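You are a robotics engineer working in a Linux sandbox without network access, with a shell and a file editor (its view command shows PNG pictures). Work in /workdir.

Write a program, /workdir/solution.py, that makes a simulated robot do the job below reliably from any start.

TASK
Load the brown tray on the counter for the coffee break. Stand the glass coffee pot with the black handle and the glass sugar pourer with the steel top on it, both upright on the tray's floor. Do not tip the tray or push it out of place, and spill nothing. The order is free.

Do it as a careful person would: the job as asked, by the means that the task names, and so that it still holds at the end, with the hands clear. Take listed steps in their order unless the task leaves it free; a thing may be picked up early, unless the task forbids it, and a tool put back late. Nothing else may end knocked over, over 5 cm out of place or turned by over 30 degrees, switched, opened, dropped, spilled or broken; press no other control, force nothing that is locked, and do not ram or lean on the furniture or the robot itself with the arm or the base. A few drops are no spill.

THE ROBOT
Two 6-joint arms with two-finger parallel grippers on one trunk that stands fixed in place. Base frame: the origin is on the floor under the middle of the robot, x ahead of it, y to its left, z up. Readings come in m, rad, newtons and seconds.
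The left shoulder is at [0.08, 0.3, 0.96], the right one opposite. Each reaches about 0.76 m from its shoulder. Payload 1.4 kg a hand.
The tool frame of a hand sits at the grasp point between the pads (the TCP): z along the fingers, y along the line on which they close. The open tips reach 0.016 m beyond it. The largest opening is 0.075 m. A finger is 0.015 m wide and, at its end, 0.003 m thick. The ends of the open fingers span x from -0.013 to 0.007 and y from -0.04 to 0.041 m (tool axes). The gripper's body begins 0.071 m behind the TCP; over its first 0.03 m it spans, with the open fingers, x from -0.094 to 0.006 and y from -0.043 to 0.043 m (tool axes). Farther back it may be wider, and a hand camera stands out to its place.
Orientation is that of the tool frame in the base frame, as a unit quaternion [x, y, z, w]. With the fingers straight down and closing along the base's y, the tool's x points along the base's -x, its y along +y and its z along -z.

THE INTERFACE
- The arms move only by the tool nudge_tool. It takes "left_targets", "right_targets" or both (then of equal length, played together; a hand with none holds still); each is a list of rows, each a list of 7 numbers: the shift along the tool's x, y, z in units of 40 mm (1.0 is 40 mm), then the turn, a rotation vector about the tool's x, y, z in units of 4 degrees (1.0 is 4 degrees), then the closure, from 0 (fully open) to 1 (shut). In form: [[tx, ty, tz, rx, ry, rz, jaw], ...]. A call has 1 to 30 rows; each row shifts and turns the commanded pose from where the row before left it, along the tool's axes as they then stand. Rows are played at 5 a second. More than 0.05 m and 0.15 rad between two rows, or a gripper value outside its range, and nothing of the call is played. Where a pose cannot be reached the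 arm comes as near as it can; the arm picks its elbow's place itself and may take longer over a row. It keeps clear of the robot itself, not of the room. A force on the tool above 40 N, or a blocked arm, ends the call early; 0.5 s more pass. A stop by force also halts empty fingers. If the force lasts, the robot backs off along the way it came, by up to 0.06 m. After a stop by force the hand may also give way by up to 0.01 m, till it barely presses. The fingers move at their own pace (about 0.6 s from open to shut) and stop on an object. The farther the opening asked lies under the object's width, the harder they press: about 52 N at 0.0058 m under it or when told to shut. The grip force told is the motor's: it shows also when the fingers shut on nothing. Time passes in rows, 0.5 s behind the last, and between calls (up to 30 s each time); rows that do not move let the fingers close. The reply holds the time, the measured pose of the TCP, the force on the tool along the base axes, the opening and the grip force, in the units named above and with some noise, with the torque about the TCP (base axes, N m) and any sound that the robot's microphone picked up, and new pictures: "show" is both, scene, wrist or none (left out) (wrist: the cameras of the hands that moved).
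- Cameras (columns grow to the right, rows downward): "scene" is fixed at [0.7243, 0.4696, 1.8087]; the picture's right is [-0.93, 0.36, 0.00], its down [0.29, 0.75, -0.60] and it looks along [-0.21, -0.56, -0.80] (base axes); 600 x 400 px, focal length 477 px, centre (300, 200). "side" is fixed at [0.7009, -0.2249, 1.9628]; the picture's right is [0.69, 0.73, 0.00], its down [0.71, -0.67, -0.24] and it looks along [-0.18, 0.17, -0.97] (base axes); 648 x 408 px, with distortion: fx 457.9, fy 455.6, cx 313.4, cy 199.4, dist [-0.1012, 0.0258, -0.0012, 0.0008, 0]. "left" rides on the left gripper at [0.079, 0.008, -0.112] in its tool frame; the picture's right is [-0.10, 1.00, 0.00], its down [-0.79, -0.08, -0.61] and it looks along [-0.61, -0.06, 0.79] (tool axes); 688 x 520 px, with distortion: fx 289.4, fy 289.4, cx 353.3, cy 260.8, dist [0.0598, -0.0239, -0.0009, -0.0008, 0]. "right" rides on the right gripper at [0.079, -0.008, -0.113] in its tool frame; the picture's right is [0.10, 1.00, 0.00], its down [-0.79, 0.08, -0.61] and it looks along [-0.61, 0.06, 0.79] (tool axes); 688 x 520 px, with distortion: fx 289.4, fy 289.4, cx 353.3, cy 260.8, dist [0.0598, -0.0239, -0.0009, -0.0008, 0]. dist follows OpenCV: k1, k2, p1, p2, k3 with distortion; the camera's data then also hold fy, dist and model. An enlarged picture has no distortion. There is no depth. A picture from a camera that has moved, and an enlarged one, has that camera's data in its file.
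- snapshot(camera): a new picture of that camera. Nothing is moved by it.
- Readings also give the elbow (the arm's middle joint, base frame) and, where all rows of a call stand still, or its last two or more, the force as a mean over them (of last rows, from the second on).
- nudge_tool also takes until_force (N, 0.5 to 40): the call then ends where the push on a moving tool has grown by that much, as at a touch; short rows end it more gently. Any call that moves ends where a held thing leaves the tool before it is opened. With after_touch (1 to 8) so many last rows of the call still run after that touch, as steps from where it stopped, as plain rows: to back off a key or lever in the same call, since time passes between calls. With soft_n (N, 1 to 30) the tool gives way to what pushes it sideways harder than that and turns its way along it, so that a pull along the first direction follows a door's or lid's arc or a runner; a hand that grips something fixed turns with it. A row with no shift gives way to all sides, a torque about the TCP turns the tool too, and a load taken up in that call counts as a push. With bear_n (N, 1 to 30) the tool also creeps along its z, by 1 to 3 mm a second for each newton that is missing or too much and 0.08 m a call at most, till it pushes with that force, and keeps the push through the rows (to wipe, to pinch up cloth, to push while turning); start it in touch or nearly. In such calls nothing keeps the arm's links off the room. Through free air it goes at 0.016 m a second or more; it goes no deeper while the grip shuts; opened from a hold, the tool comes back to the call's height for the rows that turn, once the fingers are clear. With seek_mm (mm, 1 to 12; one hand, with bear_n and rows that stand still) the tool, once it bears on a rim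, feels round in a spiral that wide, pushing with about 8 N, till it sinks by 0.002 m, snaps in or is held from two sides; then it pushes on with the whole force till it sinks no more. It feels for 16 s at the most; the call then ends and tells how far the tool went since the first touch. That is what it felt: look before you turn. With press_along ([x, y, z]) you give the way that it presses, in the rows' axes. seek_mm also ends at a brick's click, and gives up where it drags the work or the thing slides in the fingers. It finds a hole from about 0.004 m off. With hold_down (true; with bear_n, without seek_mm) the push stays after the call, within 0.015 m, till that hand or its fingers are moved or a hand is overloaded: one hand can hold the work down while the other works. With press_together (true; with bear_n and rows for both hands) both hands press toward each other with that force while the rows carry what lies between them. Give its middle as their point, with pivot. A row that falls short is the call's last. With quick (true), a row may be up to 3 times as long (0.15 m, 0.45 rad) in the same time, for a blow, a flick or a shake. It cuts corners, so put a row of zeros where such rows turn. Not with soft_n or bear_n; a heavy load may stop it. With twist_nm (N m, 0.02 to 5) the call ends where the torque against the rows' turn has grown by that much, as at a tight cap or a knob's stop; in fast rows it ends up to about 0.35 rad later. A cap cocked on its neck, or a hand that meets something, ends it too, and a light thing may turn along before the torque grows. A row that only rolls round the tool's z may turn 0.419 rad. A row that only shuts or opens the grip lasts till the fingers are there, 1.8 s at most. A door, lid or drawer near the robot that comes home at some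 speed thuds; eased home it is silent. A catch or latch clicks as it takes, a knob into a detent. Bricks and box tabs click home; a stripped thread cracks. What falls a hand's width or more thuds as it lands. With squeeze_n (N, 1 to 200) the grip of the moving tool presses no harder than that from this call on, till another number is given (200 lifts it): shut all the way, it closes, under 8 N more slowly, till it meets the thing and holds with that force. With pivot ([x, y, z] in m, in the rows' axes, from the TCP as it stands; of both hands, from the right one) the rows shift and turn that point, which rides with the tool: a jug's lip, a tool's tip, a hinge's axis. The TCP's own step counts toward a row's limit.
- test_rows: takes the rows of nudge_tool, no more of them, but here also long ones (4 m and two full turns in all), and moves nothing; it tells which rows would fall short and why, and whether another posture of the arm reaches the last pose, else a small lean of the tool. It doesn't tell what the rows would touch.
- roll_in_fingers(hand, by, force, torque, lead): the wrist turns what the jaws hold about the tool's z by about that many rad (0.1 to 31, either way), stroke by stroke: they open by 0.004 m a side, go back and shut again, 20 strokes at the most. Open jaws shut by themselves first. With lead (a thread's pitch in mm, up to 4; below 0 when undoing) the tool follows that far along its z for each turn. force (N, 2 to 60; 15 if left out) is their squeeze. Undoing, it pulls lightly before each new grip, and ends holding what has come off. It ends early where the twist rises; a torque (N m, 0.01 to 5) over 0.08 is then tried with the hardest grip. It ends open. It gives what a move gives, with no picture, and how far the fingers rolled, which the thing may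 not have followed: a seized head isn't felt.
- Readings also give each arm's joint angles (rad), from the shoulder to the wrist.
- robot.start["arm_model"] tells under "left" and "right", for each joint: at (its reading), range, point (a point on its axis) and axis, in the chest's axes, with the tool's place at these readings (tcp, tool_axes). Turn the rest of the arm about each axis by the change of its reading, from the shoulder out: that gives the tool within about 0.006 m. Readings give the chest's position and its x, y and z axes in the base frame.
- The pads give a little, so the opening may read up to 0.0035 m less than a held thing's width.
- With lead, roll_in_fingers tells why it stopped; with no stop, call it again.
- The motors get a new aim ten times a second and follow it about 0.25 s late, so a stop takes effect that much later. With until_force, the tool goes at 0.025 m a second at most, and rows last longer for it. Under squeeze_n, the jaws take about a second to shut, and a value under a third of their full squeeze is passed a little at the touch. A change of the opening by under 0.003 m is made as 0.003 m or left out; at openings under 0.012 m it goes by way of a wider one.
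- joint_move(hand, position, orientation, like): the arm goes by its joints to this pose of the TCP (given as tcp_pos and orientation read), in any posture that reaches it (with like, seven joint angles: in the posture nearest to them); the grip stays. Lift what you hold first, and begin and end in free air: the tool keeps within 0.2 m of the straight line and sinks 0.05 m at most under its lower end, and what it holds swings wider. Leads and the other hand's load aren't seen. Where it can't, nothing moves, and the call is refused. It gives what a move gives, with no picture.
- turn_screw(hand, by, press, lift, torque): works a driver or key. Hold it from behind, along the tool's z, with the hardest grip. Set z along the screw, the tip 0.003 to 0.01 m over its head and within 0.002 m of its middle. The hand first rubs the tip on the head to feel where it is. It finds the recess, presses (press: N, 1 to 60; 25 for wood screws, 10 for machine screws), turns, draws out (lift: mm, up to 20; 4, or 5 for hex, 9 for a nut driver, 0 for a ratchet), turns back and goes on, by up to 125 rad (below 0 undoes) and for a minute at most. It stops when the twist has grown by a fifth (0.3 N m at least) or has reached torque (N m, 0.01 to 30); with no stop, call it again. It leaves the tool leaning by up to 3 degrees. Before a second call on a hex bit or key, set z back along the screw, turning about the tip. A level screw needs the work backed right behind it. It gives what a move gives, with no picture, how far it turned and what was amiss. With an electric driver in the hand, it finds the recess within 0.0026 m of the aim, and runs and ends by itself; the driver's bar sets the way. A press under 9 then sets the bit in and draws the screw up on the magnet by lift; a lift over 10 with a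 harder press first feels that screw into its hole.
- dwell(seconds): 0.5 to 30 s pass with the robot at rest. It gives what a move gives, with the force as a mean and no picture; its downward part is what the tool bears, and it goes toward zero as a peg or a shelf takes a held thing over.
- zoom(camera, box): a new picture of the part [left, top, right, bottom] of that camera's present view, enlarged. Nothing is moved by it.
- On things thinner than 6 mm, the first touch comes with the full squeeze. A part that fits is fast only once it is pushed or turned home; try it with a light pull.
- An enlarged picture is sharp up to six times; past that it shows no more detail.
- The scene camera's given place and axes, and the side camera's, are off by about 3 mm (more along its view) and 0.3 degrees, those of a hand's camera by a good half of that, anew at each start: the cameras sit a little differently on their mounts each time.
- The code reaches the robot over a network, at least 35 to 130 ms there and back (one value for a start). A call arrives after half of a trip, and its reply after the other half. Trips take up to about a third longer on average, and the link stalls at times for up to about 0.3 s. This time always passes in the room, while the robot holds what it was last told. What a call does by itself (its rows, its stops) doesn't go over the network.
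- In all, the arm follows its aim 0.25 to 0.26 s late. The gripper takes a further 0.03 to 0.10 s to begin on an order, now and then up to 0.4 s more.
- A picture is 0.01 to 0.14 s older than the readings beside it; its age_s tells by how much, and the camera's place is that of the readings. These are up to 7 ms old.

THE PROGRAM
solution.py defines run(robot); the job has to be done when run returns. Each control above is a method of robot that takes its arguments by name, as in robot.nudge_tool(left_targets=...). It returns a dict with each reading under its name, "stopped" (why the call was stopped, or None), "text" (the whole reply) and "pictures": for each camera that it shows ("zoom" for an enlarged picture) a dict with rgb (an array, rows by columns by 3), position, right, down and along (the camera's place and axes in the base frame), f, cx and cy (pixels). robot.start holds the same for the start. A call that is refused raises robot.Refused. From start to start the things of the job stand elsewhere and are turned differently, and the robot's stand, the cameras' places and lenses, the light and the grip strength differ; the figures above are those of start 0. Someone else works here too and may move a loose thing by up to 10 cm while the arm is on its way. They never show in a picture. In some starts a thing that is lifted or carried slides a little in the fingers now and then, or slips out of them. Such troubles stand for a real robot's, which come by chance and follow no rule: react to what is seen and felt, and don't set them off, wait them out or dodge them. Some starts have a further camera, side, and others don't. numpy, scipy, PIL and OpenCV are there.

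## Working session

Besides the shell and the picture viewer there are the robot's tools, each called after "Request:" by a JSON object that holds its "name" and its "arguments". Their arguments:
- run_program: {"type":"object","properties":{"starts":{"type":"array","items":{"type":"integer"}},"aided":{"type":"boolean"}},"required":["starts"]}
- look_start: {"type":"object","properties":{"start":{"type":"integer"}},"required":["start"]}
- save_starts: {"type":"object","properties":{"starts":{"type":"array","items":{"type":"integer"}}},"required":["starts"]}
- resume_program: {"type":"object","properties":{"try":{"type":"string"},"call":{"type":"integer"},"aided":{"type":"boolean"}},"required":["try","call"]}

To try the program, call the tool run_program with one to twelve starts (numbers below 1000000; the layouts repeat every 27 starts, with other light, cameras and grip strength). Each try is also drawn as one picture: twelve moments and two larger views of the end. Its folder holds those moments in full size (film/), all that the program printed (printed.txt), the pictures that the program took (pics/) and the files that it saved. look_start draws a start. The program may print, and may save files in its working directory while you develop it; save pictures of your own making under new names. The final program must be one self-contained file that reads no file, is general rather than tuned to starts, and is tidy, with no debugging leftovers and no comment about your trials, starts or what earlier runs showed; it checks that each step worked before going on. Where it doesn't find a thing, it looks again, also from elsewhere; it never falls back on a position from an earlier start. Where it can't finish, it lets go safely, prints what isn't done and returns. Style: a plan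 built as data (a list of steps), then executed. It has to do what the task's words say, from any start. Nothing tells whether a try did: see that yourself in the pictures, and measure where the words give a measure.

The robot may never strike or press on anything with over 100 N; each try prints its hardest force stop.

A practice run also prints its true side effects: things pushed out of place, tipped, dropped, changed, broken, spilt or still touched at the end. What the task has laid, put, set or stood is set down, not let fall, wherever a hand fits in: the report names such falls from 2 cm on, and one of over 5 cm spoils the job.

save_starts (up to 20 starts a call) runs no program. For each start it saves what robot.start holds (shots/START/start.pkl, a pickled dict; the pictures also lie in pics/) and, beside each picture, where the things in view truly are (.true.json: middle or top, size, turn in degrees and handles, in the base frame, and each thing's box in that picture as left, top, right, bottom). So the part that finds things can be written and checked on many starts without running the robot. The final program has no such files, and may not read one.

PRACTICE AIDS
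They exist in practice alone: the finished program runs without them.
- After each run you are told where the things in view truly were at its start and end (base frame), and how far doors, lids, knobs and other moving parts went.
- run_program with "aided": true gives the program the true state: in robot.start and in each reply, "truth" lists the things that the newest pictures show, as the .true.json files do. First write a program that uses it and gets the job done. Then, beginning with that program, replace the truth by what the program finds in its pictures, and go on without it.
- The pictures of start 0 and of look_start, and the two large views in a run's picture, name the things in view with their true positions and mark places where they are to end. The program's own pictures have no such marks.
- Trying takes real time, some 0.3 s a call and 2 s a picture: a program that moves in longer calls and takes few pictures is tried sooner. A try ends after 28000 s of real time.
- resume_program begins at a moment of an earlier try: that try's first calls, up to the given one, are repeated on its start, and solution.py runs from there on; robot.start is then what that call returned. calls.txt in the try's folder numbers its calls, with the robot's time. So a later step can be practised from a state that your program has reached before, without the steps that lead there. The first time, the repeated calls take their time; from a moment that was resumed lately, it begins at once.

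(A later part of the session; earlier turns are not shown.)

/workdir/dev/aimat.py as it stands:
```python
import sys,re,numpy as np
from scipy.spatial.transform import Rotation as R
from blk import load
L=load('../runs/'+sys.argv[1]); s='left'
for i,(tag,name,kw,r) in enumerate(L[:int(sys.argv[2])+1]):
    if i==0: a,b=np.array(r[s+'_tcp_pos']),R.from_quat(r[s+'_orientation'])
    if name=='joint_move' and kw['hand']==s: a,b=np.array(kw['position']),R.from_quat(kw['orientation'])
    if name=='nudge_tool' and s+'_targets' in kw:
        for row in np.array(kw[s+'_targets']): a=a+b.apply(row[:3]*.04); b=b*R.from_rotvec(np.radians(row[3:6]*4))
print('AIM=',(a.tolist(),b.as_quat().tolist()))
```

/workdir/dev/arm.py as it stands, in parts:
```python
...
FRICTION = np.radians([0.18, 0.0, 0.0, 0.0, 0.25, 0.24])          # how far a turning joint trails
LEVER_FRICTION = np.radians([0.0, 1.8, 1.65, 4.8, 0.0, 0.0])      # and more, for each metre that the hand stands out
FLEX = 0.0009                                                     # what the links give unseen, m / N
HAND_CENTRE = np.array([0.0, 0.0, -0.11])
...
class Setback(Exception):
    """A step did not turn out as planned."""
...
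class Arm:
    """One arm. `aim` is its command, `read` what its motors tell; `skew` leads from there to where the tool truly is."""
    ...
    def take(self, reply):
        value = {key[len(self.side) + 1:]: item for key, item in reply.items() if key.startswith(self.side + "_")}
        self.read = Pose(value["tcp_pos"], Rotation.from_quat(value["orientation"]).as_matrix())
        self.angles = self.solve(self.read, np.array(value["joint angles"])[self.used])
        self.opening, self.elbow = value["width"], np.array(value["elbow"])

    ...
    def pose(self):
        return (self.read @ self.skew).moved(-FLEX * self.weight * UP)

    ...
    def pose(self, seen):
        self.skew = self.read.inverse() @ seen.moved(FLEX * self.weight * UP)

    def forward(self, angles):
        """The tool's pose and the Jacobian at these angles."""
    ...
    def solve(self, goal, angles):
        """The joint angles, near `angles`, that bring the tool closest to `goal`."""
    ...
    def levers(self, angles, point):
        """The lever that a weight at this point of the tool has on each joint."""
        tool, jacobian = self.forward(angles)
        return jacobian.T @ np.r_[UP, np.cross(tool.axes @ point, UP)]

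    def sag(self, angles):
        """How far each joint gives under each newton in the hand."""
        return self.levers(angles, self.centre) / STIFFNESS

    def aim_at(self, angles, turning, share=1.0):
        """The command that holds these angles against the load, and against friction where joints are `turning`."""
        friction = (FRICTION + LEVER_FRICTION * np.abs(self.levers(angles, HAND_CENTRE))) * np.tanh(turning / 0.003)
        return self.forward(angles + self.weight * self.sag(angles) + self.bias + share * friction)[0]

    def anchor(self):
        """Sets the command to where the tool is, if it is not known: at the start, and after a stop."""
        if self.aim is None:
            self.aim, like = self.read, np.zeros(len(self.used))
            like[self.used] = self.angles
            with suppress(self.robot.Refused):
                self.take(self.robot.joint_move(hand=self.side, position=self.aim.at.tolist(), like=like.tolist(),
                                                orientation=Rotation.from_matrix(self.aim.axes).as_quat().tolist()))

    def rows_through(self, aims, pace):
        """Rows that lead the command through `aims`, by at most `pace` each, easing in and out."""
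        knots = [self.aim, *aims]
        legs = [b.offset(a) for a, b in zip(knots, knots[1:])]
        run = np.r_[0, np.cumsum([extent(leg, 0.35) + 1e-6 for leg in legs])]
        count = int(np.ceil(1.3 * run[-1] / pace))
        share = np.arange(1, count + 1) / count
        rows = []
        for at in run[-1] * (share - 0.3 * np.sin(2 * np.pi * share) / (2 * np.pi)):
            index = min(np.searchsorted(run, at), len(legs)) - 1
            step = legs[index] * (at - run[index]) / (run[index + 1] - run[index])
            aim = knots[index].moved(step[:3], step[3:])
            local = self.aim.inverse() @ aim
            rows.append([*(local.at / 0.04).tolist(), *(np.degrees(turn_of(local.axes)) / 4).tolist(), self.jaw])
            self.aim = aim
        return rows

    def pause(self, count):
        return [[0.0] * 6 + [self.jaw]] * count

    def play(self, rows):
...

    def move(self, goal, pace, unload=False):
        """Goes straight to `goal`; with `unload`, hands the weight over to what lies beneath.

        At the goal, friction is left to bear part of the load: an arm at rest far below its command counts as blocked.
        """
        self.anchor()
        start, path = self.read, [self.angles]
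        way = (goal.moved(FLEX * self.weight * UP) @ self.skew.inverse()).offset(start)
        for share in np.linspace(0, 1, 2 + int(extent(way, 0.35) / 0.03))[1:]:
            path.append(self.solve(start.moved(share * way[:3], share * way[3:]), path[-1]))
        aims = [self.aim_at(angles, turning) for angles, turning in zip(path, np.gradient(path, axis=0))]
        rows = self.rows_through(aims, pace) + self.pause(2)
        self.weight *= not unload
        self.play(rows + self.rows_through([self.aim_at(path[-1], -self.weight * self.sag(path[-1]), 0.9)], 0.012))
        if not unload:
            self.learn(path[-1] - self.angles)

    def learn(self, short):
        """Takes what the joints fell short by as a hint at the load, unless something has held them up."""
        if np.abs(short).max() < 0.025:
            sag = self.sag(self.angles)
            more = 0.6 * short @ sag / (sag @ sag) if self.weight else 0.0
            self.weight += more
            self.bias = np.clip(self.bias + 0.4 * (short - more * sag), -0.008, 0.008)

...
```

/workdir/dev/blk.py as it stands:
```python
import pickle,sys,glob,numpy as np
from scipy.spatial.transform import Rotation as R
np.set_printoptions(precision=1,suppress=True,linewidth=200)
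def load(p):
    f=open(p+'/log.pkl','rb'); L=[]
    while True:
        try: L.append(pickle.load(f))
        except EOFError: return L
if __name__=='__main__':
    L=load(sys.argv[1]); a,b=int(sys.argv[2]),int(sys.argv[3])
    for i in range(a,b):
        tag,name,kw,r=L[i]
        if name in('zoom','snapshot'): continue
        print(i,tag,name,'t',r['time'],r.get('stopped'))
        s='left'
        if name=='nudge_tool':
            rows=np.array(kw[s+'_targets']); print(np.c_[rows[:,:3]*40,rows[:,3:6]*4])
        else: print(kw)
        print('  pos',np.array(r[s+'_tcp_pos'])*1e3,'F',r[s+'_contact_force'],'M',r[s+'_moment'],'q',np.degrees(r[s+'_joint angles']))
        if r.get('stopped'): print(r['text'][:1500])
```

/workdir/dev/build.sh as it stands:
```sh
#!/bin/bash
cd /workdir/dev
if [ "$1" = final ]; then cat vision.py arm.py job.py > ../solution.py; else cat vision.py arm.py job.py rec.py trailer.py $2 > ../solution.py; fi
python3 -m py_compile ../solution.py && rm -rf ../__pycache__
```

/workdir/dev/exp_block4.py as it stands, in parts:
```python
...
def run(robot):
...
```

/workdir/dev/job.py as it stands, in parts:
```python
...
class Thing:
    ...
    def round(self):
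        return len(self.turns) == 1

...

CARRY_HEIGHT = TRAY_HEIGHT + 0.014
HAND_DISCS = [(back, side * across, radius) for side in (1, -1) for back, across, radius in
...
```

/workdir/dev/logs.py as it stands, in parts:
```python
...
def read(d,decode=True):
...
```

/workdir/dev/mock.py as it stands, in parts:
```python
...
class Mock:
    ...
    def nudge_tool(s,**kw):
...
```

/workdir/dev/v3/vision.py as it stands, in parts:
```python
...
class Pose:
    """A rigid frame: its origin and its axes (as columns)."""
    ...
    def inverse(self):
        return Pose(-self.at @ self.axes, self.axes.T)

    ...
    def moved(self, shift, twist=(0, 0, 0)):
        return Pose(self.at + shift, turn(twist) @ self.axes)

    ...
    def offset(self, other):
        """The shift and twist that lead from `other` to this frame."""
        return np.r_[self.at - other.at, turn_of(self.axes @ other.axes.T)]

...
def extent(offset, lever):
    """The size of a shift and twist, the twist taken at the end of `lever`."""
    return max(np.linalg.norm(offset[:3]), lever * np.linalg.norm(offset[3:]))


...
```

Request:
{"name": "resume_program", "arguments": {"try": "017_start4", "call": 46}}

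```text
start 4: the program ran to its end; ended at 114 s after 28 calls; force stops 0; side effects: carafe is still touched; picture: runs/024_start4/film.png
truly, at the start (base frame, m): glass carafe middle [0.602, 0.14, 0.982], turned 180.0 degrees; fruit tray middle [0.649, -0.212, 0.925], turned 0.0 degrees; sugar pourer middle [0.666, -0.397, 0.977], turned -177.0 degrees; dishwasher start key middle [0.474, -0.156, 0.826], slid to -0.0 (shut 0.0, open 0.002); dishwasher cancel key middle [0.474, -0.086, 0.826], slid to -0.0 (shut 0.0, open 0.002)
truly, at the end (base frame, m): glass carafe middle [0.58, -0.155, 1.011], turned 152.0 degrees; fruit tray middle [0.65, -0.211, 0.925], turned 0.0 degrees; sugar pourer middle [0.666, -0.397, 0.977], turned -177.0 degrees; dishwasher start key middle [0.474, -0.156, 0.826], slid to -0.0 (shut 0.0, open 0.002); dishwasher cancel key middle [0.474, -0.086, 0.826], slid to -0.0 (shut 0.0, open 0.002); vanilla coffee pod middle [0.848, -0.276, 1.024], turned -148.0 degrees; morning roast coffee pod middle [0.848, -0.276, 1.147], turned -149.0 degrees; caramel coffee pod middle [0.894, -0.247, 1.085], turned -148.0 degrees; morning roast coffee pod middle [0.848, -0.276, 1.208], turned -148.0 degrees; morning roast coffee pod middle [0.895, -0.247, 1.147], turned -148.0 degrees; pod carousel rack middle [0.915, -0.28, 1.084], turned to -0.0 degrees (shut 0.0, open 360.0); vanilla coffee pod middle [0.941, -0.218, 1.024], turned -148.0 degrees; morning roast coffee pod middle [0.941, -0.218, 1.085], turned -148.0 degrees; pod brewer lid middle [0.905, -0.054, 1.215], turned to -0.0 degrees (shut 0.0, open 75.0); dark roast coffee pod middle [0.941, -0.218, 0.962], turned -148.0 degrees; pod brewer ten oz key middle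 [0.912, -0.087, 1.231], slid to -0.0 (shut 0.0, open 0.002)
truly, parts that move: dishwasher start key slides from 0 (shut) to 2 (open) mm: -0 at the start, -0 to -0 on the way, -0 at the end; dishwasher cancel key slides from 0 (shut) to 2 (open) mm: -0 at the start, -0 to -0 on the way, -0 at the end; pod carousel rack turns from 0 (shut) to 360 (open) degrees: -0 at the start, -0 to -0 on the way, -0 at the end; pod brewer lid turns from 0 (shut) to 75 (open) degrees: -0 at the start, -0 to -0 on the way, -0 at the end; pod brewer ten oz key slides from 0 (shut) to 2 (open) mm: -0 at the start, -0 to -0 on the way, -0 at the end; pod brewer eight oz key slides from 0 (shut) to 2 (open) mm: -0 at the start, -0 to -0 on the way, -0 at the end; pod brewer six oz key slides from 0 (shut) to 2 (open) mm: -0 at the start, -0 to -0 on the way, -0 at the end
raise jm dt 1.2 moved [ 1.5 -1.9 65.7] lag [ 0.7 -1.1 44.4] 7.6 
+2 jm dt 0.8 moved [ 0.6 -0.2  4.2] lag [ 0.1 -0.9 42.2] 7.4 
+0 jm dt 0.9 moved [0.  0.  0.1] lag [ 0.1 -0.9 42.1] 7.4 
+0 jm dt 0.8 moved [0. 0. 0.] lag [ 0.1 -0.9 42.1] 7.3 
reset jm dt 0.9 moved [ 0.1  0.3 12.2] lag [ 0.  -1.2 37.9] 6.8 
reset jm dt 1.1 moved [  2.5  -3.3 -60.1] lag [-2.5  2.1 78. ] 11.9 
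still n 3 moved [ 0.5 -0.7 10.6] lag [-3.   2.8 67.4] 10.1 
up zzz down zz n 7 moved [ -6.    5.  -24.1] lag [ 3.  -2.2 91.5] 15.0 stopped in row 7 (le
reset jm dt 1.9 moved [ 3.  -3.4 70.8] lag [ 0.   1.2 40.7] 6.5 
reset jm dt 1.0 moved [  3.   -3.1 -50.5] lag [-3.   4.3 71.2] 10.6 
up zzz down z n 6 moved [ -5.4   5.7 -21.1] lag [ 2.4 -1.4 92.3] 15.0 stopped in row 6 (le
reset jm dt 1.9 moved [ 1.2 -2.1 84.4] lag [ 1.2  0.7 27.9] 5.4 
reset jm dt 1.0 moved [  1.7  -2.  -55.6] lag [-0.5  2.7 63.5] 10.1 
up zzz down n 5 moved [ -4.    3.7 -24.4] lag [ 3.5 -1.  87.9] 14.5 stopped in row 5 (le
reset jm dt 1.9 moved [ 2.4  0.  81.8] lag [ 1.1 -1.  26.1] 5.3 
reset jm dt 1.0 moved [  3.2  -4.8 -64.3] lag [-2.1  3.8 70.4] 11.2 
up zzz down zz n 8 moved [-2.   2.8 15.6] lag [-0.1  1.  49.8] 8.1 
up zzz down z n 6 moved [ -4.9   3.9 -25.7] lag [ 4.8 -2.9 75.5] 13.6 stopped in row 6 (le
reset jm dt 1.9 moved [ 3.7 -4.7 67.2] lag [ 1.1  1.8 33.3] 5.9 
reset jm dt 1.0 moved [  2.6  -1.6 -57.2] lag [-1.5  3.4 70.5] 11.0 
up zzz down n 5 moved [-2.2  1.2 13.4] lag [ 0.7  2.2 57.1] 8.9 
scan n 3 moved [1.4 1.  1.2] lag [-0.7  1.2 57.9] 8.9 
scan n 3 moved [ -5.4   2.6 -29.1] lag [ 4.7 -1.4 89. ] 15.1 stopped in row 3 (le
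```

```bash
cd /workdir/dev && python3 - <<'EOF'
s=open('arm.py').read()
a=s.index("    def aim_at("); b=s.index("    def anchor(")
s=s[:a]+'''    def aim_at(self, angles, turning, load):
        """The command that holds these angles against a load, and against friction where joints are `turning`."""
        friction = FRICTION + LEVER_FRICTION * np.abs(self.levers(angles, HAND_CENTRE))
        return self.forward(angles + load * self.sag(angles) + self.bias + friction * np.tanh(turning / 0.003))[0]

'''+s[b:]
a=s.index("    def move("); b=s.index("    def learn(")
s=s[:a]+'''    def move(self, goal, pace, unload=False):
        """Goes straight to `goal`; with `unload`, hands the weight over to what lies beneath.

        A load travels a little high and sinks onto the goal, so that friction helps to bear it there:
        an arm at rest far below its command would count as blocked.
        """
        self.anchor()
        start, path = self.read, [self.angles]
        way = (goal.moved(FLEX * self.weight * UP) @ self.skew.inverse()).offset(start)
        for share in np.linspace(0, 1, 2 + int(extent(way, 0.35) / 0.03))[1:]:
            path.append(self.solve(start.moved(share * way[:3], share * way[3:]), path[-1]))
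        load = self.weight * (1.0 if unload else 1.1)
        aims = [self.aim_at(angles, turning, load) for angles, turning in zip(path, np.gradient(path, axis=0))]
        rows = self.rows_through(aims, pace) + self.pause(2)
        self.weight *= not unload
        rest = self.aim_at(path[-1], -self.weight * self.sag(path[-1]), self.weight)
        self.play(rows + self.rows_through([rest], 0.012) + self.pause(2 * bool(self.weight)))
        if not unload:
            self.learn(path[-1] - self.angles)

'''+s[b:]
open('arm.py','w').write(s)
s=open('job.py').read()
s=s.replace("CARRY_HEIGHT = TRAY_HEIGHT + 0.014","CARRY_HEIGHT = TRAY_HEIGHT + 0.012")
open('job.py','w').write(s)
EOF
grep -n "30" arm.py | head
```

```text
132:        for first in range(0, len(rows), 30):
133:            reply = self.robot.nudge_tool(**{self.side + "_targets": rows[first:first + 30]})
```

```bash
cd /workdir/dev && python3 - <<'EOF'
s=open('arm.py').read()
s=s.replace("count = int(np.ceil(1.3 * run[-1] / pace))","count = min(int(np.ceil(1.3 * run[-1] / pace)), 21)")
s=s.replace('''        for first in range(0, len(rows), 30):
            reply = self.robot.nudge_tool(**{self.side + "_targets": rows[first:first + 30]})
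            self.take(reply)
            if reply["stopped"]:
                raise Setback(reply["stopped"])
        self.aim = aim
''','''        reply = self.robot.nudge_tool(**{self.side + "_targets": rows})
        self.take(reply)
        if reply["stopped"]:
            raise Setback(reply["stopped"])
        self.aim = aim
''')
open('arm.py','w').write(s)
EOF
grep -n "30\|0\.05\|0\.15" mock.py | head; ./build.sh dev && python3 mock.py "[(4,0),(7,0.1)]" 2>&1 | tail -8
```

```text
29:            for W in np.linspace(3.3 if o is G['pot_outline'] else 4.25,0,30):
37:        (key,rows),=kw.items(); k=key.split('_')[0]; assert 1<=len(rows)<=30; json.dumps(rows); s.t+=.5+.2*len(rows)
Both things stand on the tray.
4 40 calls 115 s [array([36.,  8.]), array([12., 13.])]
set_down: trouble
lift: trouble
lift: trouble
lift: trouble
Both things stand on the tray.
7 52 calls 127 s [array([42.,  3.]), array([9., 9.])]
```

Request:
{"name": "run_program", "arguments": {"starts": [4,7,31,34], "aided": true}}

```text
start 4: the program ran to its end; ended at 216 s after 111 calls; force stops 0; side effects: none; picture: runs/025_start4/film.png
truly, at the start (base frame, m): glass carafe middle [0.602, 0.14, 0.982], turned 180.0 degrees; fruit tray middle [0.649, -0.212, 0.925], turned 0.0 degrees; sugar pourer middle [0.666, -0.397, 0.977], turned -177.0 degrees; dishwasher start key middle [0.474, -0.156, 0.826], slid to -0.0 (shut 0.0, open 0.002); dishwasher cancel key middle [0.474, -0.086, 0.826], slid to -0.0 (shut 0.0, open 0.002)
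truly, at the end (base frame, m): glass carafe middle [0.591, -0.173, 0.986], turned 152.0 degrees; fruit tray middle [0.649, -0.212, 0.925], turned 0.0 degrees; sugar pourer middle [0.712, -0.265, 0.981], turned -125.0 degrees; dishwasher cancel key middle [0.474, -0.086, 0.826], slid to -0.0 (shut 0.0, open 0.002)
truly, parts that move: dishwasher start key slides from 0 (shut) to 2 (open) mm: -0 at the start, -0 to -0 on the way, -0 at the end; dishwasher cancel key slides from 0 (shut) to 2 (open) mm: -0 at the start, -0 to -0 on the way, -0 at the end; carafe brewer lid turns from 0 (shut) to 75 (open) degrees: -0 at the start, -0 to -0 on the way, -0 at the end; carafe brewer twelve oz key slides from 0 (shut) to 2 (open) mm: -0 at the start, -0 to -0 on the way, -0 at the end; carafe brewer sixteen oz key slides from 0 (shut) to 2 (open) mm: -0 at the start, -0 to -0 on the way, -0 at the end; carafe brewer twenty-two oz key slides from 0 (shut) to 2 (open) mm: -0 at the start, -0 to -0 on the way, -0 at the end; pod brewer lid turns from 0 (shut) to 75 (open) degrees: -0 at the start, -0 to -0 on the way, -0 at the end; pod brewer six oz key slides from 0 (shut) to 2 (open) mm: -0 at the start, -0 to -0 on the way, -0 at the end
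Both things stand on the tray.

start 7: the program ran to its end; ended at 173 s after 105 calls; force stops 0; side effects: none; picture: runs/025_start7/film.png
truly, at the start (base frame, m): glass carafe middle [0.602, 0.24, 0.982], turned 180.0 degrees; fruit tray middle [0.624, 0.041, 0.925], turned 176.0 degrees; sugar pourer middle [0.584, -0.148, 0.977], turned -95.0 degrees; dishwasher start key middle [0.474, -0.056, 0.826], slid to -0.0 (shut 0.0, open 0.002); dishwasher cancel key middle [0.474, 0.014, 0.826], slid to -0.0 (shut 0.0, open 0.002); spoon middle [0.726, -0.518, 0.751], turned -80.0 degrees
truly, at the end (base frame, m): glass carafe middle [0.633, 0.073, 0.986], turned 155.0 degrees; fruit tray middle [0.624, 0.041, 0.925], turned 176.0 degrees; sugar pourer middle [0.566, 0.0, 0.981], turned -79.0 degrees; dishwasher start key middle [0.474, -0.056, 0.826], slid to -0.0 (shut 0.0, open 0.002); dishwasher cancel key middle [0.474, 0.014, 0.826], slid to -0.0 (shut 0.0, open 0.002)
truly, parts that move: dishwasher start key slides from 0 (shut) to 2 (open) mm: -0 at the start, -0 to -0 on the way, -0 at the end; dishwasher cancel key slides from 0 (shut) to 2 (open) mm: -0 at the start, -0 to -0 on the way, -0 at the end; carafe brewer lid turns from 0 (shut) to 75 (open) degrees: -0 at the start, -0 to -0 on the way, -0 at the end; carafe brewer twelve oz key slides from 0 (shut) to 2 (open) mm: -0 at the start, -0 to -0 on the way, -0 at the end; carafe brewer sixteen oz key slides from 0 (shut) to 2 (open) mm: -0 at the start, -0 to -0 on the way, -0 at the end; carafe brewer twenty-two oz key slides from 0 (shut) to 2 (open) mm: -0 at the start, -0 to -0 on the way, -0 at the end; pod brewer lid turns from 0 (shut) to 75 (open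) degrees: -0 at the start, -0 to -0 on the way, -0 at the end; pod brewer six oz key slides from 0 (shut) to 2 (open) mm: -0 at the start, -0 to -0 on the way, -0 at the end
Both things stand on the tray.

start 31: the program ran to its end; ended at 293 s after 120 calls; force stops 0; side effects: none; picture: runs/025_start31/film.png
truly, at the start (base frame, m): glass carafe middle [0.602, 0.14, 0.982], turned 180.0 degrees; fruit tray middle [0.649, -0.212, 0.925], turned 0.0 degrees; sugar pourer middle [0.666, -0.397, 0.977], turned -177.0 degrees; dishwasher start key middle [0.474, -0.156, 0.826], slid to -0.0 (shut 0.0, open 0.002); dishwasher cancel key middle [0.474, -0.086, 0.826], slid to -0.0 (shut 0.0, open 0.002)
truly, at the end (base frame, m): glass carafe middle [0.623, -0.165, 0.986], turned 147.0 degrees; fruit tray middle [0.651, -0.202, 0.925], turned 0.0 degrees; sugar pourer middle [0.666, -0.397, 0.977], turned -177.0 degrees; dishwasher start key middle [0.474, -0.156, 0.826], slid to -0.0 (shut 0.0, open 0.002); dishwasher cancel key middle [0.474, -0.086, 0.826], slid to -0.0 (shut 0.0, open 0.002)
truly, parts that move: dishwasher start key slides from 0 (shut) to 2 (open) mm: -0 at the start, -0 to -0 on the way, -0 at the end; dishwasher cancel key slides from 0 (shut) to 2 (open) mm: -0 at the start, -0 to -0 on the way, -0 at the end; carafe brewer lid turns from 0 (shut) to 75 (open) degrees: -0 at the start, -0 to -0 on the way, -0 at the end; carafe brewer twelve oz key slides from 0 (shut) to 2 (open) mm: -0 at the start, -0 to -0 on the way, -0 at the end; carafe brewer sixteen oz key slides from 0 (shut) to 2 (open) mm: -0 at the start, -0 to -0 on the way, -0 at the end; carafe brewer twenty-two oz key slides from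 0 (shut) to 2 (open) mm: -0 at the start, -0 to -0 on the way, -0 at the end; pod brewer lid turns from 0 (shut) to 75 (open) degrees: -0 at the start, -0 to -0 on the way, -0 at the end; pod brewer six oz key slides from 0 (shut) to 2 (open) mm: -0 at the start, -0 to -0 on the way, -0 at the end
set_down: stopped in row 21 (left hand): the arm was blocked; the commanded pose is now the measured one
set_down: stopped in row 14 (left hand): the arm was blocked; the commanded pose is now the measured one
lift: stopped in row 29 (left hand): the arm was blocked; the commanded pose is now the measured one
lift: stopped in row 26 (left hand): the arm was blocked; the commanded pose is now the measured one
lift: stopped in row 25 (left hand): the arm was blocked; the commanded pose is now the measured one
carry: stopped in row 12 (left hand): the arm was blocked; the commanded pose is now the measured one
lift: stopped in row 26 (left hand): the arm was blocked; the commanded pose is now the measured one
carry: stopped in row 11 (left hand): the arm was blocked; the commanded pose is now the measured one
lift: stopped in row 26 (left hand): the arm was blocked; the commanded pose is now the measured one
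set_down: stopped in row 16 (left hand): the arm was blocked; the commanded pose is now the measured one
lift: stopped in row 26 (left hand): the arm was blocked; the commanded pose is now the measured one
carry: stopped in row 10 (left hand): the arm was blocked; the commanded pose is now the measured one
put_back: stopped in row 17 (left hand): the arm was blocked; the commanded pose is now the measured one
Not on the tray: coffee pot, sugar pourer

start 34: the program ran to its end; ended at 179 s after 103 calls; force stops 0; side effects: none; picture: runs/025_start34/film.png
truly, at the start (base frame, m): glass carafe middle [0.602, 0.24, 0.982], turned 180.0 degrees; fruit tray middle [0.624, 0.041, 0.925], turned 176.0 degrees; sugar pourer middle [0.584, -0.148, 0.977], turned -95.0 degrees; dishwasher start key middle [0.474, -0.056, 0.826], slid to -0.0 (shut 0.0, open 0.002); dishwasher cancel key middle [0.474, 0.014, 0.826], slid to -0.0 (shut 0.0, open 0.002); spoon middle [0.726, -0.518, 0.751], turned -80.0 degrees
truly, at the end (base frame, m): glass carafe middle [0.634, 0.072, 0.986], turned 156.0 degrees; fruit tray middle [0.624, 0.041, 0.925], turned 176.0 degrees; sugar pourer middle [0.567, 0.002, 0.981], turned -81.0 degrees; dishwasher start key middle [0.474, -0.056, 0.826], slid to -0.0 (shut 0.0, open 0.002); dishwasher cancel key middle [0.474, 0.014, 0.826], slid to -0.0 (shut 0.0, open 0.002)
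truly, parts that move: dishwasher start key slides from 0 (shut) to 2 (open) mm: -0 at the start, -0 to -0 on the way, -0 at the end; dishwasher cancel key slides from 0 (shut) to 2 (open) mm: -0 at the start, -0 to -0 on the way, -0 at the end; carafe brewer lid turns from 0 (shut) to 75 (open) degrees: -0 at the start, -0 to -0 on the way, -0 at the end; carafe brewer twelve oz key slides from 0 (shut) to 2 (open) mm: -0 at the start, -0 to -0 on the way, -0 at the end; carafe brewer sixteen oz key slides from 0 (shut) to 2 (open) mm: -0 at the start, -0 to -0 on the way, -0 at the end; carafe brewer twenty-two oz key slides from 0 (shut) to 2 (open) mm: -0 at the start, -0 to -0 on the way, -0 at the end; pod brewer lid turns from 0 (shut) to 75 (open) degrees: -0 at the start, -0 to -0 on the way, -0 at the end; pod brewer six oz key slides from 0 (shut) to 2 (open) mm: -0 at the start, -0 to -0 on the way, -0 at the end
Both things stand on the tray.
```

```bash
cd /workdir/dev && python3 blk4.py 025_start31 025_start4 | cut -c1-150; sed -n '1,/^SET_DOWN/p' ../runs/025_start31/diag.txt | cut -c1-150 | tail -28; sed -n '/^SET_DOWN/,$p' ../runs/025_start31/diag.txt | cut -c1-150 | head -24
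```

```text
start31 31 grasp  3/3 lag0 [ 1. -0.  2.] cmd [0. 0. 0.] last [0. 0. 0.] lag [1. 1. 0.] 0.3 
start31 34 lift c 24/24 lag0 [1. 1. 0.] cmd [ 5. -4. 74.] last [0. 0. 0.] lag [ 5. -2. 33.] 6.5 
start31 36 carry  23/23 lag0 [ 5. -2. 33.] cmd [  12. -163.    4.] last [0. 0. 0.] lag [ 4. -4. 34.] 6.4 
start31 38 carry  20/20 lag0 [ 4. -4. 34.] cmd [  14. -134.    3.] last [0. 0. 0.] lag [ 2. -3. 43.] 7.3 
start31 46 set_do 11/11 lag0 [ 2. -3. 43.] cmd [ 9. -6.  2.] last [0. 0. 0.] lag [ 3. -1. 39.] 6.8 
start31 48 set_do 21/21 lag0 [ 3. -1. 39.] cmd [-4.  3. -5.] last [0. 0. 0.] lag [ 4. -3. 67.] 11.9 BLOCK
start31 51 lift c 26/26 lag0 [0. 0. 1.] cmd [-7.  7. 70.] last [0. 0. 0.] lag [ 1. -1. 41.] 7.1 
start31 53 carry  9/9 lag0 [ 1. -1. 41.] cmd [  8. -13.   2.] last [0. 0. 0.] lag [ 1. -1. 44.] 7.6 
start31 61 set_do 10/10 lag0 [ 1. -1. 44.] cmd [ 0. -1. -1.] last [0. 0. 0.] lag [ 0. -1. 43.] 7.1 
start31 63 set_do 14/14 lag0 [ 0. -1. 43.] cmd [  0.  -1. -24.] last [0. 0. 0.] lag [ 2. -2. 52.] 8.3 BLOCK
start31 66 lift c 29/29 lag0 [-0. -0.  0.] cmd [-1.  0. 77.] last [0. 0. 0.] lag [ 4. -5. 69.] 12.4 BLOCK
start31 69 lift c 26/26 lag0 [-0. -0.  2.] cmd [-8.  7. 68.] last [0. 0. 0.] lag [ 5. -4. 68.] 12.0 BLOCK
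start31 72 lift c 25/25 lag0 [-1. -1.  1.] cmd [-7.  5. 68.] last [0. 0. 0.] lag [ 4. -4. 69.] 11.8 BLOCK
start31 75 lift c 25/25 lag0 [0. 0. 1.] cmd [-6.  5. 68.] last [0. 0. 0.] lag [ 1. -2. 41.] 7.1 
start31 77 carry  12/12 lag0 [ 1. -2. 41.] cmd [ 34. -36.   3.] last [0. 0. 0.] lag [ 3. -5. 71.] 12.2 BLOCK
start31 80 lift c 26/26 lag0 [ 0. -0.  2.] cmd [-7.  6. 68.] last [0. 0. 0.] lag [ 5. -4. 68.] 12.1 BLOCK
start31 83 lift c 25/25 lag0 [-0.  0.  2.] cmd [-7.  6. 68.] last [0. 0. 0.] lag [ 1. -3. 40.] 7.1 
start31 85 carry  11/11 lag0 [ 1. -3. 40.] cmd [ 21. -21.   3.] last [0. 0. 0.] lag [ 3. -4. 71.] 12.5 BLOCK
start31 88 lift c 26/26 lag0 [-0. -1.  1.] cmd [-7.  6. 67.] last [0. 0. 0.] lag [ 5. -5. 67.] 12.1 BLOCK
start31 91 lift c 25/25 lag0 [0. 0. 1.] cmd [-7.  5. 67.] last [0. 0. 0.] lag [ 2. -3. 40.] 6.8 
start31 93 carry  11/11 lag0 [ 2. -3. 40.] cmd [ 22. -20.   1.] last [0. 0. 0.] lag [ 1. -2. 42.] 7.2 
start31 101 set_do 17/17 lag0 [ 1. -2. 42.] cmd [-4.  8.  0.] last [0. 0. 0.] lag [ 4. -1. 44.] 7.4 
start31 103 set_do 16/16 lag0 [ 4. -1. 44.] cmd [ 1. -1.  3.] last [0. 0. 0.] lag [ 6. -2. 69.] 12.3 BLOCK
start31 106 lift c 26/26 lag0 [0. 0. 1.] cmd [-7.  7. 72.] last [0. 0. 0.] lag [ 4. -4. 67.] 11.7 BLOCK
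start31 109 lift c 25/25 lag0 [0. 0. 1.] cmd [-6.  6. 66.] last [0. 0. 0.] lag [ 2. -2. 42.] 7.0 
start4 32 grasp  3/3 lag0 [1. 2. 1.] cmd [0. 0. 0.] last [0. 0. 0.] lag [1. 1. 1.] 0.2 
start4 35 lift c 24/24 lag0 [1. 1. 1.] cmd [ 5. -3. 71.] last [0. 0. 0.] lag [ 7. -2. 29.] 5.9 
start4 37 carry  23/23 lag0 [ 7. -2. 29.] cmd [  -7. -159.    3.] last [0. 0. 0.] lag [ 5. -3. 32.] 6.4 
start4 39 carry  20/20 lag0 [ 5. -3. 32.] cmd [  -1. -130.    6.] last [0. 0. 0.] lag [ 5. -3. 36.] 6.6 
start4 47 set_do 11/11 lag0 [ 5. -3. 36.] cmd [-3. -9.  4.] last [0. 0. 0.] lag [ 4. -5. 38.] 7.0 
start4 49 set_do 16/16 lag0 [ 4. -5. 38.] cmd [-1. -0.  1.] last [0. 0. 0.] lag [ 4. -5. 42.] 7.5 
start4 51 set_do 10/10 lag0 [ 4. -5. 42.] cmd [ 1. -1.  3.] last [0. 0. 0.] lag [ 3. -3. 41.] 6.9 
start4 53 set_do 18/18 lag0 [ 3. -3. 41.] cmd [  1.  -1. -23.] last [0. 0. 0.] lag [ 4. -3. 42.] 7.1 
start4 55 set_do 17/17 lag0 [ 4. -3. 42.] cmd [ -3.   5. -46.] last [-0.  0. -6.] lag [0. 1. 7.] 0.5 
   sight coffee pot [0.78, 0.62] err [-9.1  1.1 -0.5] yaw 0.0 lean 0.5/0 foot 0.910
   home [0.7] skew [ -1.3   6.5 -19.3   3.    3.2  -1. ]
   move miss [-0.9  0.7 -1.9  0.4  0.4  0. ] W 0.00 #20
   sight coffee pot [0.76, 0.62] err [-8.9  1.3 -0.5] yaw 0.0 lean 0.5/0 foot 0.910
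   home [0.65] skew [ -0.3   4.6 -19.9   2.9   3.3  -1.1]
   move miss [ 0.7  1.1  1.4 -0.  -0.2  0. ] W 0.00 #24
   home [0.58] skew [ -0.3   4.7 -20.2   2.5   3.5  -1.2]
   move miss [-0.1  1.2 -1.2  0.2  0.4  0.1] W 0.00 #26
   home [0.51] skew [ -0.4   4.7 -20.1   2.4   3.5  -1.3]
   move miss [ 1.2 -0.3  2.2 -0.  -0.4  0.1] W 0.00 #28
   move miss [ 0.8 -1.3  1.5 -0.4 -0.3 -0.2] W 0.00 #29
   home [0.49] skew [  0.8   5.6 -19.7   1.9   3.7  -1.1]
GRASP coffee pot #30
   hold L0.39 0.59 d [0. 0. 0. 0. 0.] w 0.0163 err [-8.9  0.1 -0.2] yaw -0.6 lean 0.7/0 foot 0.910
LIFT coffee pot #32
   hold L0.57 d [-0.2  0.1 -0.   0.   0. ] w 0.0163 err [-9.1  0.1 -0.3] yaw -0.6 lean 0.6/0 foot 0.910
   move miss [ 0.  -0.4  3.8 -0.1 -0.5  0.1] W 3.38 #34
   hold L0.55 d [ 0.7  0.1  0.3 -0.1  0.2] w 0.0163 err [-8.4 -0.3 -0.5] yaw -0.6 lean 0.7/1 foot 0.947
CARRY coffee pot #35
   move miss [ 0.1 -1.7 -1.   0.2  0.   0. ] W 3.34 #36
   hold L0.37 0.41 0.35 d [-0.5 -0.  -0.2 -0.1 -0. ] w 0.0163 err [-8.  -0.8  1.4] yaw -0.4 lean 0.3/1 foot 0.950
   move miss [-0.3 -0.9  5.8 -0.5 -0.4 -0.2] W 3.38 #38
   hold L0.45 0.44 0.44 d [ 1.4 -0.2  0.6  0.1  0.1] w 0.0163 err [-6.9 -2.8  5.7] yaw 0.3 lean 0.8/2 foot 0.938
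LINE_UP coffee pot #39
   sight tray [0.78, 0.78] err [-2.3  1.5  0. ] yaw 0.2 lean 0.4/0 foot 0.910
   sight sugar pourer [0.39, 0.51] err [-0.4  2.9  0.5] yaw 0.0 lean 0.1/0 foot 0.910
   sight coffee pot [0.89, 0.56] err [-10.8   7.1   1.8] yaw 0.4 lean 1.3/2 foot 0.937
SET_DOWN coffee pot #45
SET_DOWN coffee pot #45
   move miss [ 0.5  1.5 -0.3  0.1  0.1  0.1] W 3.34 #46
   hold L0.32 0.41 0.32 d [-5.9  3.3  0.   2.5  4.2] w 0.0160 err [-12.8  10.1   1. ] yaw -0.4 lean 4.7/5 foot 0.939
  SETBACK stopped in row 21 (left hand): the arm was blocked; the commanded pose is now the measured one [] err [-41.8 326.9  -7.5] yaw 27.0 lean 0.0/
LIFT coffee pot #48
   hold L0.33 0.4 0.4 d [0. 0. 0. 0. 0.] w 0.0160 err [-16.3  12.8  -1.2] yaw -0.0 lean 5.0/3 foot 0.912
   move miss [-0.2  0.2  2.3 -0.3 -0.2 -0. ] W 3.41 #51
   hold L0.33 0.37 0.37 d [ 0.3 -0.  -0.1 -0.2  0.3] w 0.0160 err [-9.2  7.   2.8] yaw 0.5 lean 0.5/0 foot 0.946
CARRY coffee pot #52
   move miss [ 0.5 -0.7  2.2 -0.4 -0.4 -0. ] W 3.56 #53
   hold L0.33 0.38 0.34 d [-0.1  0.1  0.5  0.1 -0.1] w 0.0160 err [-9.4  6.5  3.2] yaw -0.2 lean 0.5/1 foot 0.945
LINE_UP coffee pot #54
   sight tray [0.87, 0.75] err [-4.6  1.4  0. ] yaw 0.1 lean 0.3/0 foot 0.910
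   sight sugar pourer [0.35, 0.53] err [1.1 3.  0.5] yaw 0.0 lean 0.2/0 foot 0.910
   sight coffee pot [0.8, 0.6] err [-9.4  7.9  3.4] yaw -0.3 lean 0.3/1 foot 0.944
SET_DOWN coffee pot #60
   move miss [-1.1 -0.3 -1.2  0.3  0.3 -0.1] W 3.39 #61
   hold L0.32 0.34 0.32 d [0. 0. 0. 0. 0.] w 0.0160 err [-8.5  6.9  3.3] yaw 0.1 lean 0.4/1 foot 0.945
  SETBACK stopped in row 14 (left hand): the arm was blocked; the commanded pose is now the measured one [] err [-42.8 333.9  -4.5] yaw 27.0 lean 0.0/
LIFT coffee pot #63
   hold L0.31 0.37 0.18 d [0. 0. 0. 0. 0.] w 0.0160 err [-11.    8.   -0.6] yaw 0.1 lean 1.2/0 foot 0.914
  SETBACK stopped in row 29 (left hand): the arm was blocked; the commanded pose is now the measured one [] err [-34.8 325.9  -9.5] yaw 27.0 lean 0.0/
LIFT coffee pot #66
   hold L0.33 0.36 0.32 d [0. 0. 0. 0. 0.] w 0.0160 err [-15.2  13.   -1.4] yaw 0.1 lean 5.5/4 foot 0.912
```

```bash
cd /workdir/dev && python3 aimat.py 025_start31 61 && python3 - <<'EOF'
from blk import load
import numpy as np
for d,idx in (('025_start31',(38,46,51,53,61,75,83,91,93,101,109)),('025_start4',(39,47,49,51,53)),('017_start7',(34,36,47,52,54,65,67,75,77)),('017_start15',(37,45,47)),('017_start19',(54,56,58))):
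    L=load('../runs/'+d)
    for i in idx:
        r=L[i][3]; print(d,i,np.round(np.degrees(r['left_joint angles']),0),r['left_contact_force'],r['left_moment'])
EOF
```

```text
AIM= ([0.5923435938276731, -0.16964137253010736, 1.1234186131192248], [0.12979726633682917, 0.6643739319616266, -0.19567169289305644, 0.7095579869057212])
025_start31 38 [ 45.  51.   0.  46.   1. 109.   4.] [-4.9, 5.7, -5.1] [0.02, 0.03, 0.02]
025_start31 46 [ 45.  56.   0.  37.   5. 108.   4.] [1.5, -2.4, -1.4] [0.01, 0.12, 0.03]
025_start31 51 [ 45.  46.   0.  59. -12. 109.   3.] [-1.5, 3.0, -2.9] [0.01, 0.06, 0.01]
025_start31 53 [ 46.  50.   0.  51.  -9. 109.   3.] [-3.2, 3.2, -4.0] [0.07, 0.12, 0.0]
025_start31 61 [ 46.  51.   0.  52. -10. 109.   3.] [-1.6, 1.9, -2.8] [0.02, 0.11, -0.01]
025_start31 75 [ 46.  37.   0.  75. -18. 109.   2.] [-3.7, 3.4, -3.6] [0.02, 0.14, -0.04]
025_start31 83 [ 46.  41.   0.  66. -14. 109.   2.] [-2.6, 2.9, -3.1] [0.05, 0.12, -0.01]
025_start31 91 [ 46.  42.   0.  67. -15. 109.   2.] [-1.1, 0.9, -2.7] [0.04, 0.09, 0.0]
025_start31 93 [ 46.  51.   0.  50.  -7. 109.   2.] [-3.2, 3.2, -3.1] [0.01, 0.12, 0.03]
025_start31 101 [ 46.  48.   0.  56. -10. 108.   2.] [-5.6, 6.3, -4.5] [0.0, 0.09, -0.01]
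025_start31 109 [ 45.  39.   0.  71. -17. 106.   2.] [-0.4, 2.3, -1.7] [0.05, 0.1, 0.02]
025_start4 39 [ 48.  42.   0.  56.   5. 110.   7.] [0.4, -0.6, -2.1] [0.02, 0.11, 0.05]
025_start4 47 [ 48.  44.   0.  53.   7. 111.   7.] [-4.3, 4.6, -4.4] [0.01, 0.07, -0.01]
025_start4 49 [ 48.  43.   0.  56.   4. 111.   6.] [-5.0, 6.1, -5.4] [0.03, 0.08, 0.02]
025_start4 51 [ 48.  43.   0.  55.   4. 111.   6.] [4.7, -4.2, -0.1] [0.08, 0.17, 0.01]
025_start4 53 [ 48.  43.   0.  60.  -0. 110.   6.] [-0.7, 0.8, -3.7] [0.03, 0.1, 0.0]
017_start7 34 [  9.   3.   0. 111. -10.  97.   6.] [0.1, -0.2, -3.9] [-0.03, 0.1, 0.01]
017_start7 36 [20. 17.  0. 93. -7. 84.  2.] [-3.1, 1.1, -6.2] [0.03, 0.09, 0.05]
017_start7 47 [ 20.   4.   0. 113. -17.  84.   3.] [1.4, -0.8, -1.6] [0.06, 0.14, -0.02]
017_start7 52 [ 20.  11.   0. 105. -16.  84.   2.] [-1.8, 1.0, -4.7] [0.03, 0.04, 0.0]
017_start7 54 [ 20.  16.   0.  99. -15.  84.   3.] [-3.4, 0.9, -6.2] [0.0, 0.04, 0.0]
017_start7 65 [ 20.  12.   0. 103. -15.  85.   3.] [-0.6, 0.6, -4.2] [0.01, 0.13, -0.01]
017_start7 67 [ 21.  15.   0.  99. -15.  85.   3.] [0.4, 1.0, -4.4] [0.04, 0.08, -0.05]
017_start7 75 [ 21.  15.   0.  99. -16.  85.   3.] [-3.5, 1.7, -5.2] [0.03, 0.1, -0.04]
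017_start7 77 [ 21.  17.   0. 104. -21.  85.   3.] [-1.2, 0.8, -4.2] [0.04, 0.06, 0.01]
017_start15 37 [29. 43.  0. 56. 11. 96. -1.] [0.7, -0.8, -3.5] [0.1, 0.21, -0.01]
017_start15 45 [29. 43.  0. 58. 10. 96. -1.] [4.6, -2.5, -4.3] [0.04, 0.15, 0.06]
017_start15 47 [29. 42.  0. 63.  5. 96. -1.] [-12.5, 7.1, -7.3] [0.07, 0.01, 0.01]
017_start19 54 [11. 18.  0. 94. -6. 99.  7.] [0.8, 0.0, -3.3] [-0.04, 0.17, -0.07]
017_start19 56 [ 11.  16.   0. 102. -17.  99.   6.] [1.5, -0.8, -2.6] [-0.05, 0.24, 0.01]
017_start19 58 [ 33.  20.   0.  96. -15. 114.   9.] [-0.2, 0.2, -5.0] [0.0, 0.15, -0.03]
```

```bash
cd /workdir/dev && cat > exp_scan.py <<'EOF'

np.set_printoptions(precision=1,suppress=True,linewidth=200)
def run(robot):
    arm=Arm(robot,'left'); arm.weight=3.35; arm.centre=np.array([0.03,0,0.07]); arm.jaw=1.0
    arm.aim=Pose([0.5923435938276731, -0.16964137253010736, 1.1234186131192248],Rotation.from_quat([0.12979726633682917, 0.6643739319616266, -0.19567169289305644, 0.7095579869057212]).as_matrix())
    arm.learn=lambda s:None
    home=arm.pose.moved([-0.03,0.03,0.05])
    def state():
        q=arm.solve(arm.aim,arm.angles); o=arm.aim.offset(arm.read)
        return 'lag %.1f %.1f e %s'%(np.linalg.norm(o[:3])*1e3,np.degrees(np.linalg.norm(o[3:])),np.degrees(q-arm.angles)[1:4])
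    def goto(p):
        for k in range(4):
            try: arm.move(p,0.012); return True
            except Setback: print('  move blocked')
    for j,step,n,p in ((1,0.3,9,home),(2,0.3,7,home),(3,0.3,7,home),(1,0.3,9,home.moved([-0.1,0.2,0]))):
        if not goto(p): continue
        print('joint',j,np.degrees(arm.angles))
        q=arm.solve(arm.aim,arm.angles)
        for k in range(n):
            try:
                s=state(); arm.play(arm.pause(2)); print('  ok',s)
                q[j]-=np.radians(step); r0=arm.read; rows=arm.rows_through([arm.forward(q)[0]],1.0); s='step '+state(); arm.play(rows)
            except Setback:
                print('  BLOCK',s); break
EOF
cat vision.py arm.py exp_scan.py > ../solution.py
```

```text
(no output)
```

Request:
{"name": "resume_program", "arguments": {"try": "025_start31", "call": 61}}

```text
start 31: the program ran to its end; ended at 192 s after 39 calls; force stops 0; side effects: carafe is still touched; picture: runs/026_start31/film.png
truly, at the start (base frame, m): glass carafe middle [0.602, 0.14, 0.982], turned 180.0 degrees; fruit tray middle [0.649, -0.212, 0.925], turned 0.0 degrees; sugar pourer middle [0.666, -0.397, 0.977], turned -177.0 degrees; dishwasher start key middle [0.474, -0.156, 0.826], slid to -0.0 (shut 0.0, open 0.002); dishwasher cancel key middle [0.474, -0.086, 0.826], slid to -0.0 (shut 0.0, open 0.002)
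truly, at the end (base frame, m): glass carafe middle [0.491, 0.055, 1.034], turned 153.0 degrees; fruit tray middle [0.65, -0.212, 0.925], turned 0.0 degrees; sugar pourer middle [0.666, -0.397, 0.977], turned -177.0 degrees
truly, parts that move: dishwasher start key slides from 0 (shut) to 2 (open) mm: -0 at the start, -0 to -0 on the way, -0 at the end; dishwasher cancel key slides from 0 (shut) to 2 (open) mm: -0 at the start, -0 to -0 on the way, -0 at the end; carafe brewer lid turns from 0 (shut) to 75 (open) degrees: -0 at the start, -0 to -0 on the way, -0 at the end; carafe brewer twelve oz key slides from 0 (shut) to 2 (open) mm: -0 at the start, -0 to -0 on the way, -0 at the end; carafe brewer sixteen oz key slides from 0 (shut) to 2 (open) mm: -0 at the start, -0 to -0 on the way, -0 at the end; carafe brewer twenty-two oz key slides from 0 (shut) to 2 (open) mm: -0 at the start, -0 to -0 on the way, -0 at the end; pod brewer lid turns from 0 (shut) to 75 (open) degrees: -0 at the start, -0 to -0 on the way, -0 at the end; pod brewer six oz key slides from 0 (shut) to 2 (open) mm: -0 at the start, -0 to -0 on the way, -0 at the end
joint 1 [ 45.7  38.1  62.8  -8.  109.4   2.7]
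  ok lag 41.8 7.4 e [-0.9 -1.2 -5.2]
  ok lag 47.0 8.0 e [-1.1 -1.4 -5.5]
  BLOCK step lag 50.2 8.3 e [-1.4 -1.4 -5.5]
  move blocked
  move blocked
joint 2 [ 45.7  38.2  62.8  -7.8 109.1   2.8]
  ok lag 43.2 7.6 e [-1.  -1.2 -5.4]
  BLOCK step lag 45.9 8.0 e [-1.  -1.5 -5.5]
  move blocked
  move blocked
joint 3 [ 45.7  38.   62.9  -8.5 108.9   2.7]
  ok lag 38.8 6.8 e [-0.8 -1.3 -4.7]
  ok lag 41.4 7.3 e [-0.8 -1.4 -5.1]
  ok lag 43.7 7.7 e [-0.9 -1.4 -5.4]
  BLOCK step lag 45.5 8.1 e [-0.9 -1.4 -5.8]
joint 1 [ 32.8  -8.8 121.4 -20.5  96.3   2.2]
  ok lag 34.5 6.6 e [-0.6 -1.  -5. ]
  ok lag 38.3 7.3 e [-0.9 -1.  -5.3]
  ok lag 40.6 7.6 e [-1.2 -1.  -5.3]
  ok lag 42.9 7.9 e [-1.5 -1.  -5.4]
  ok lag 45.6 8.3 e [-1.7 -1.  -5.6]
  ok lag 47.1 8.5 e [-2.  -1.  -5.5]
  BLOCK step lag 49.7 8.8 e [-2.3 -1.  -5.6]
```

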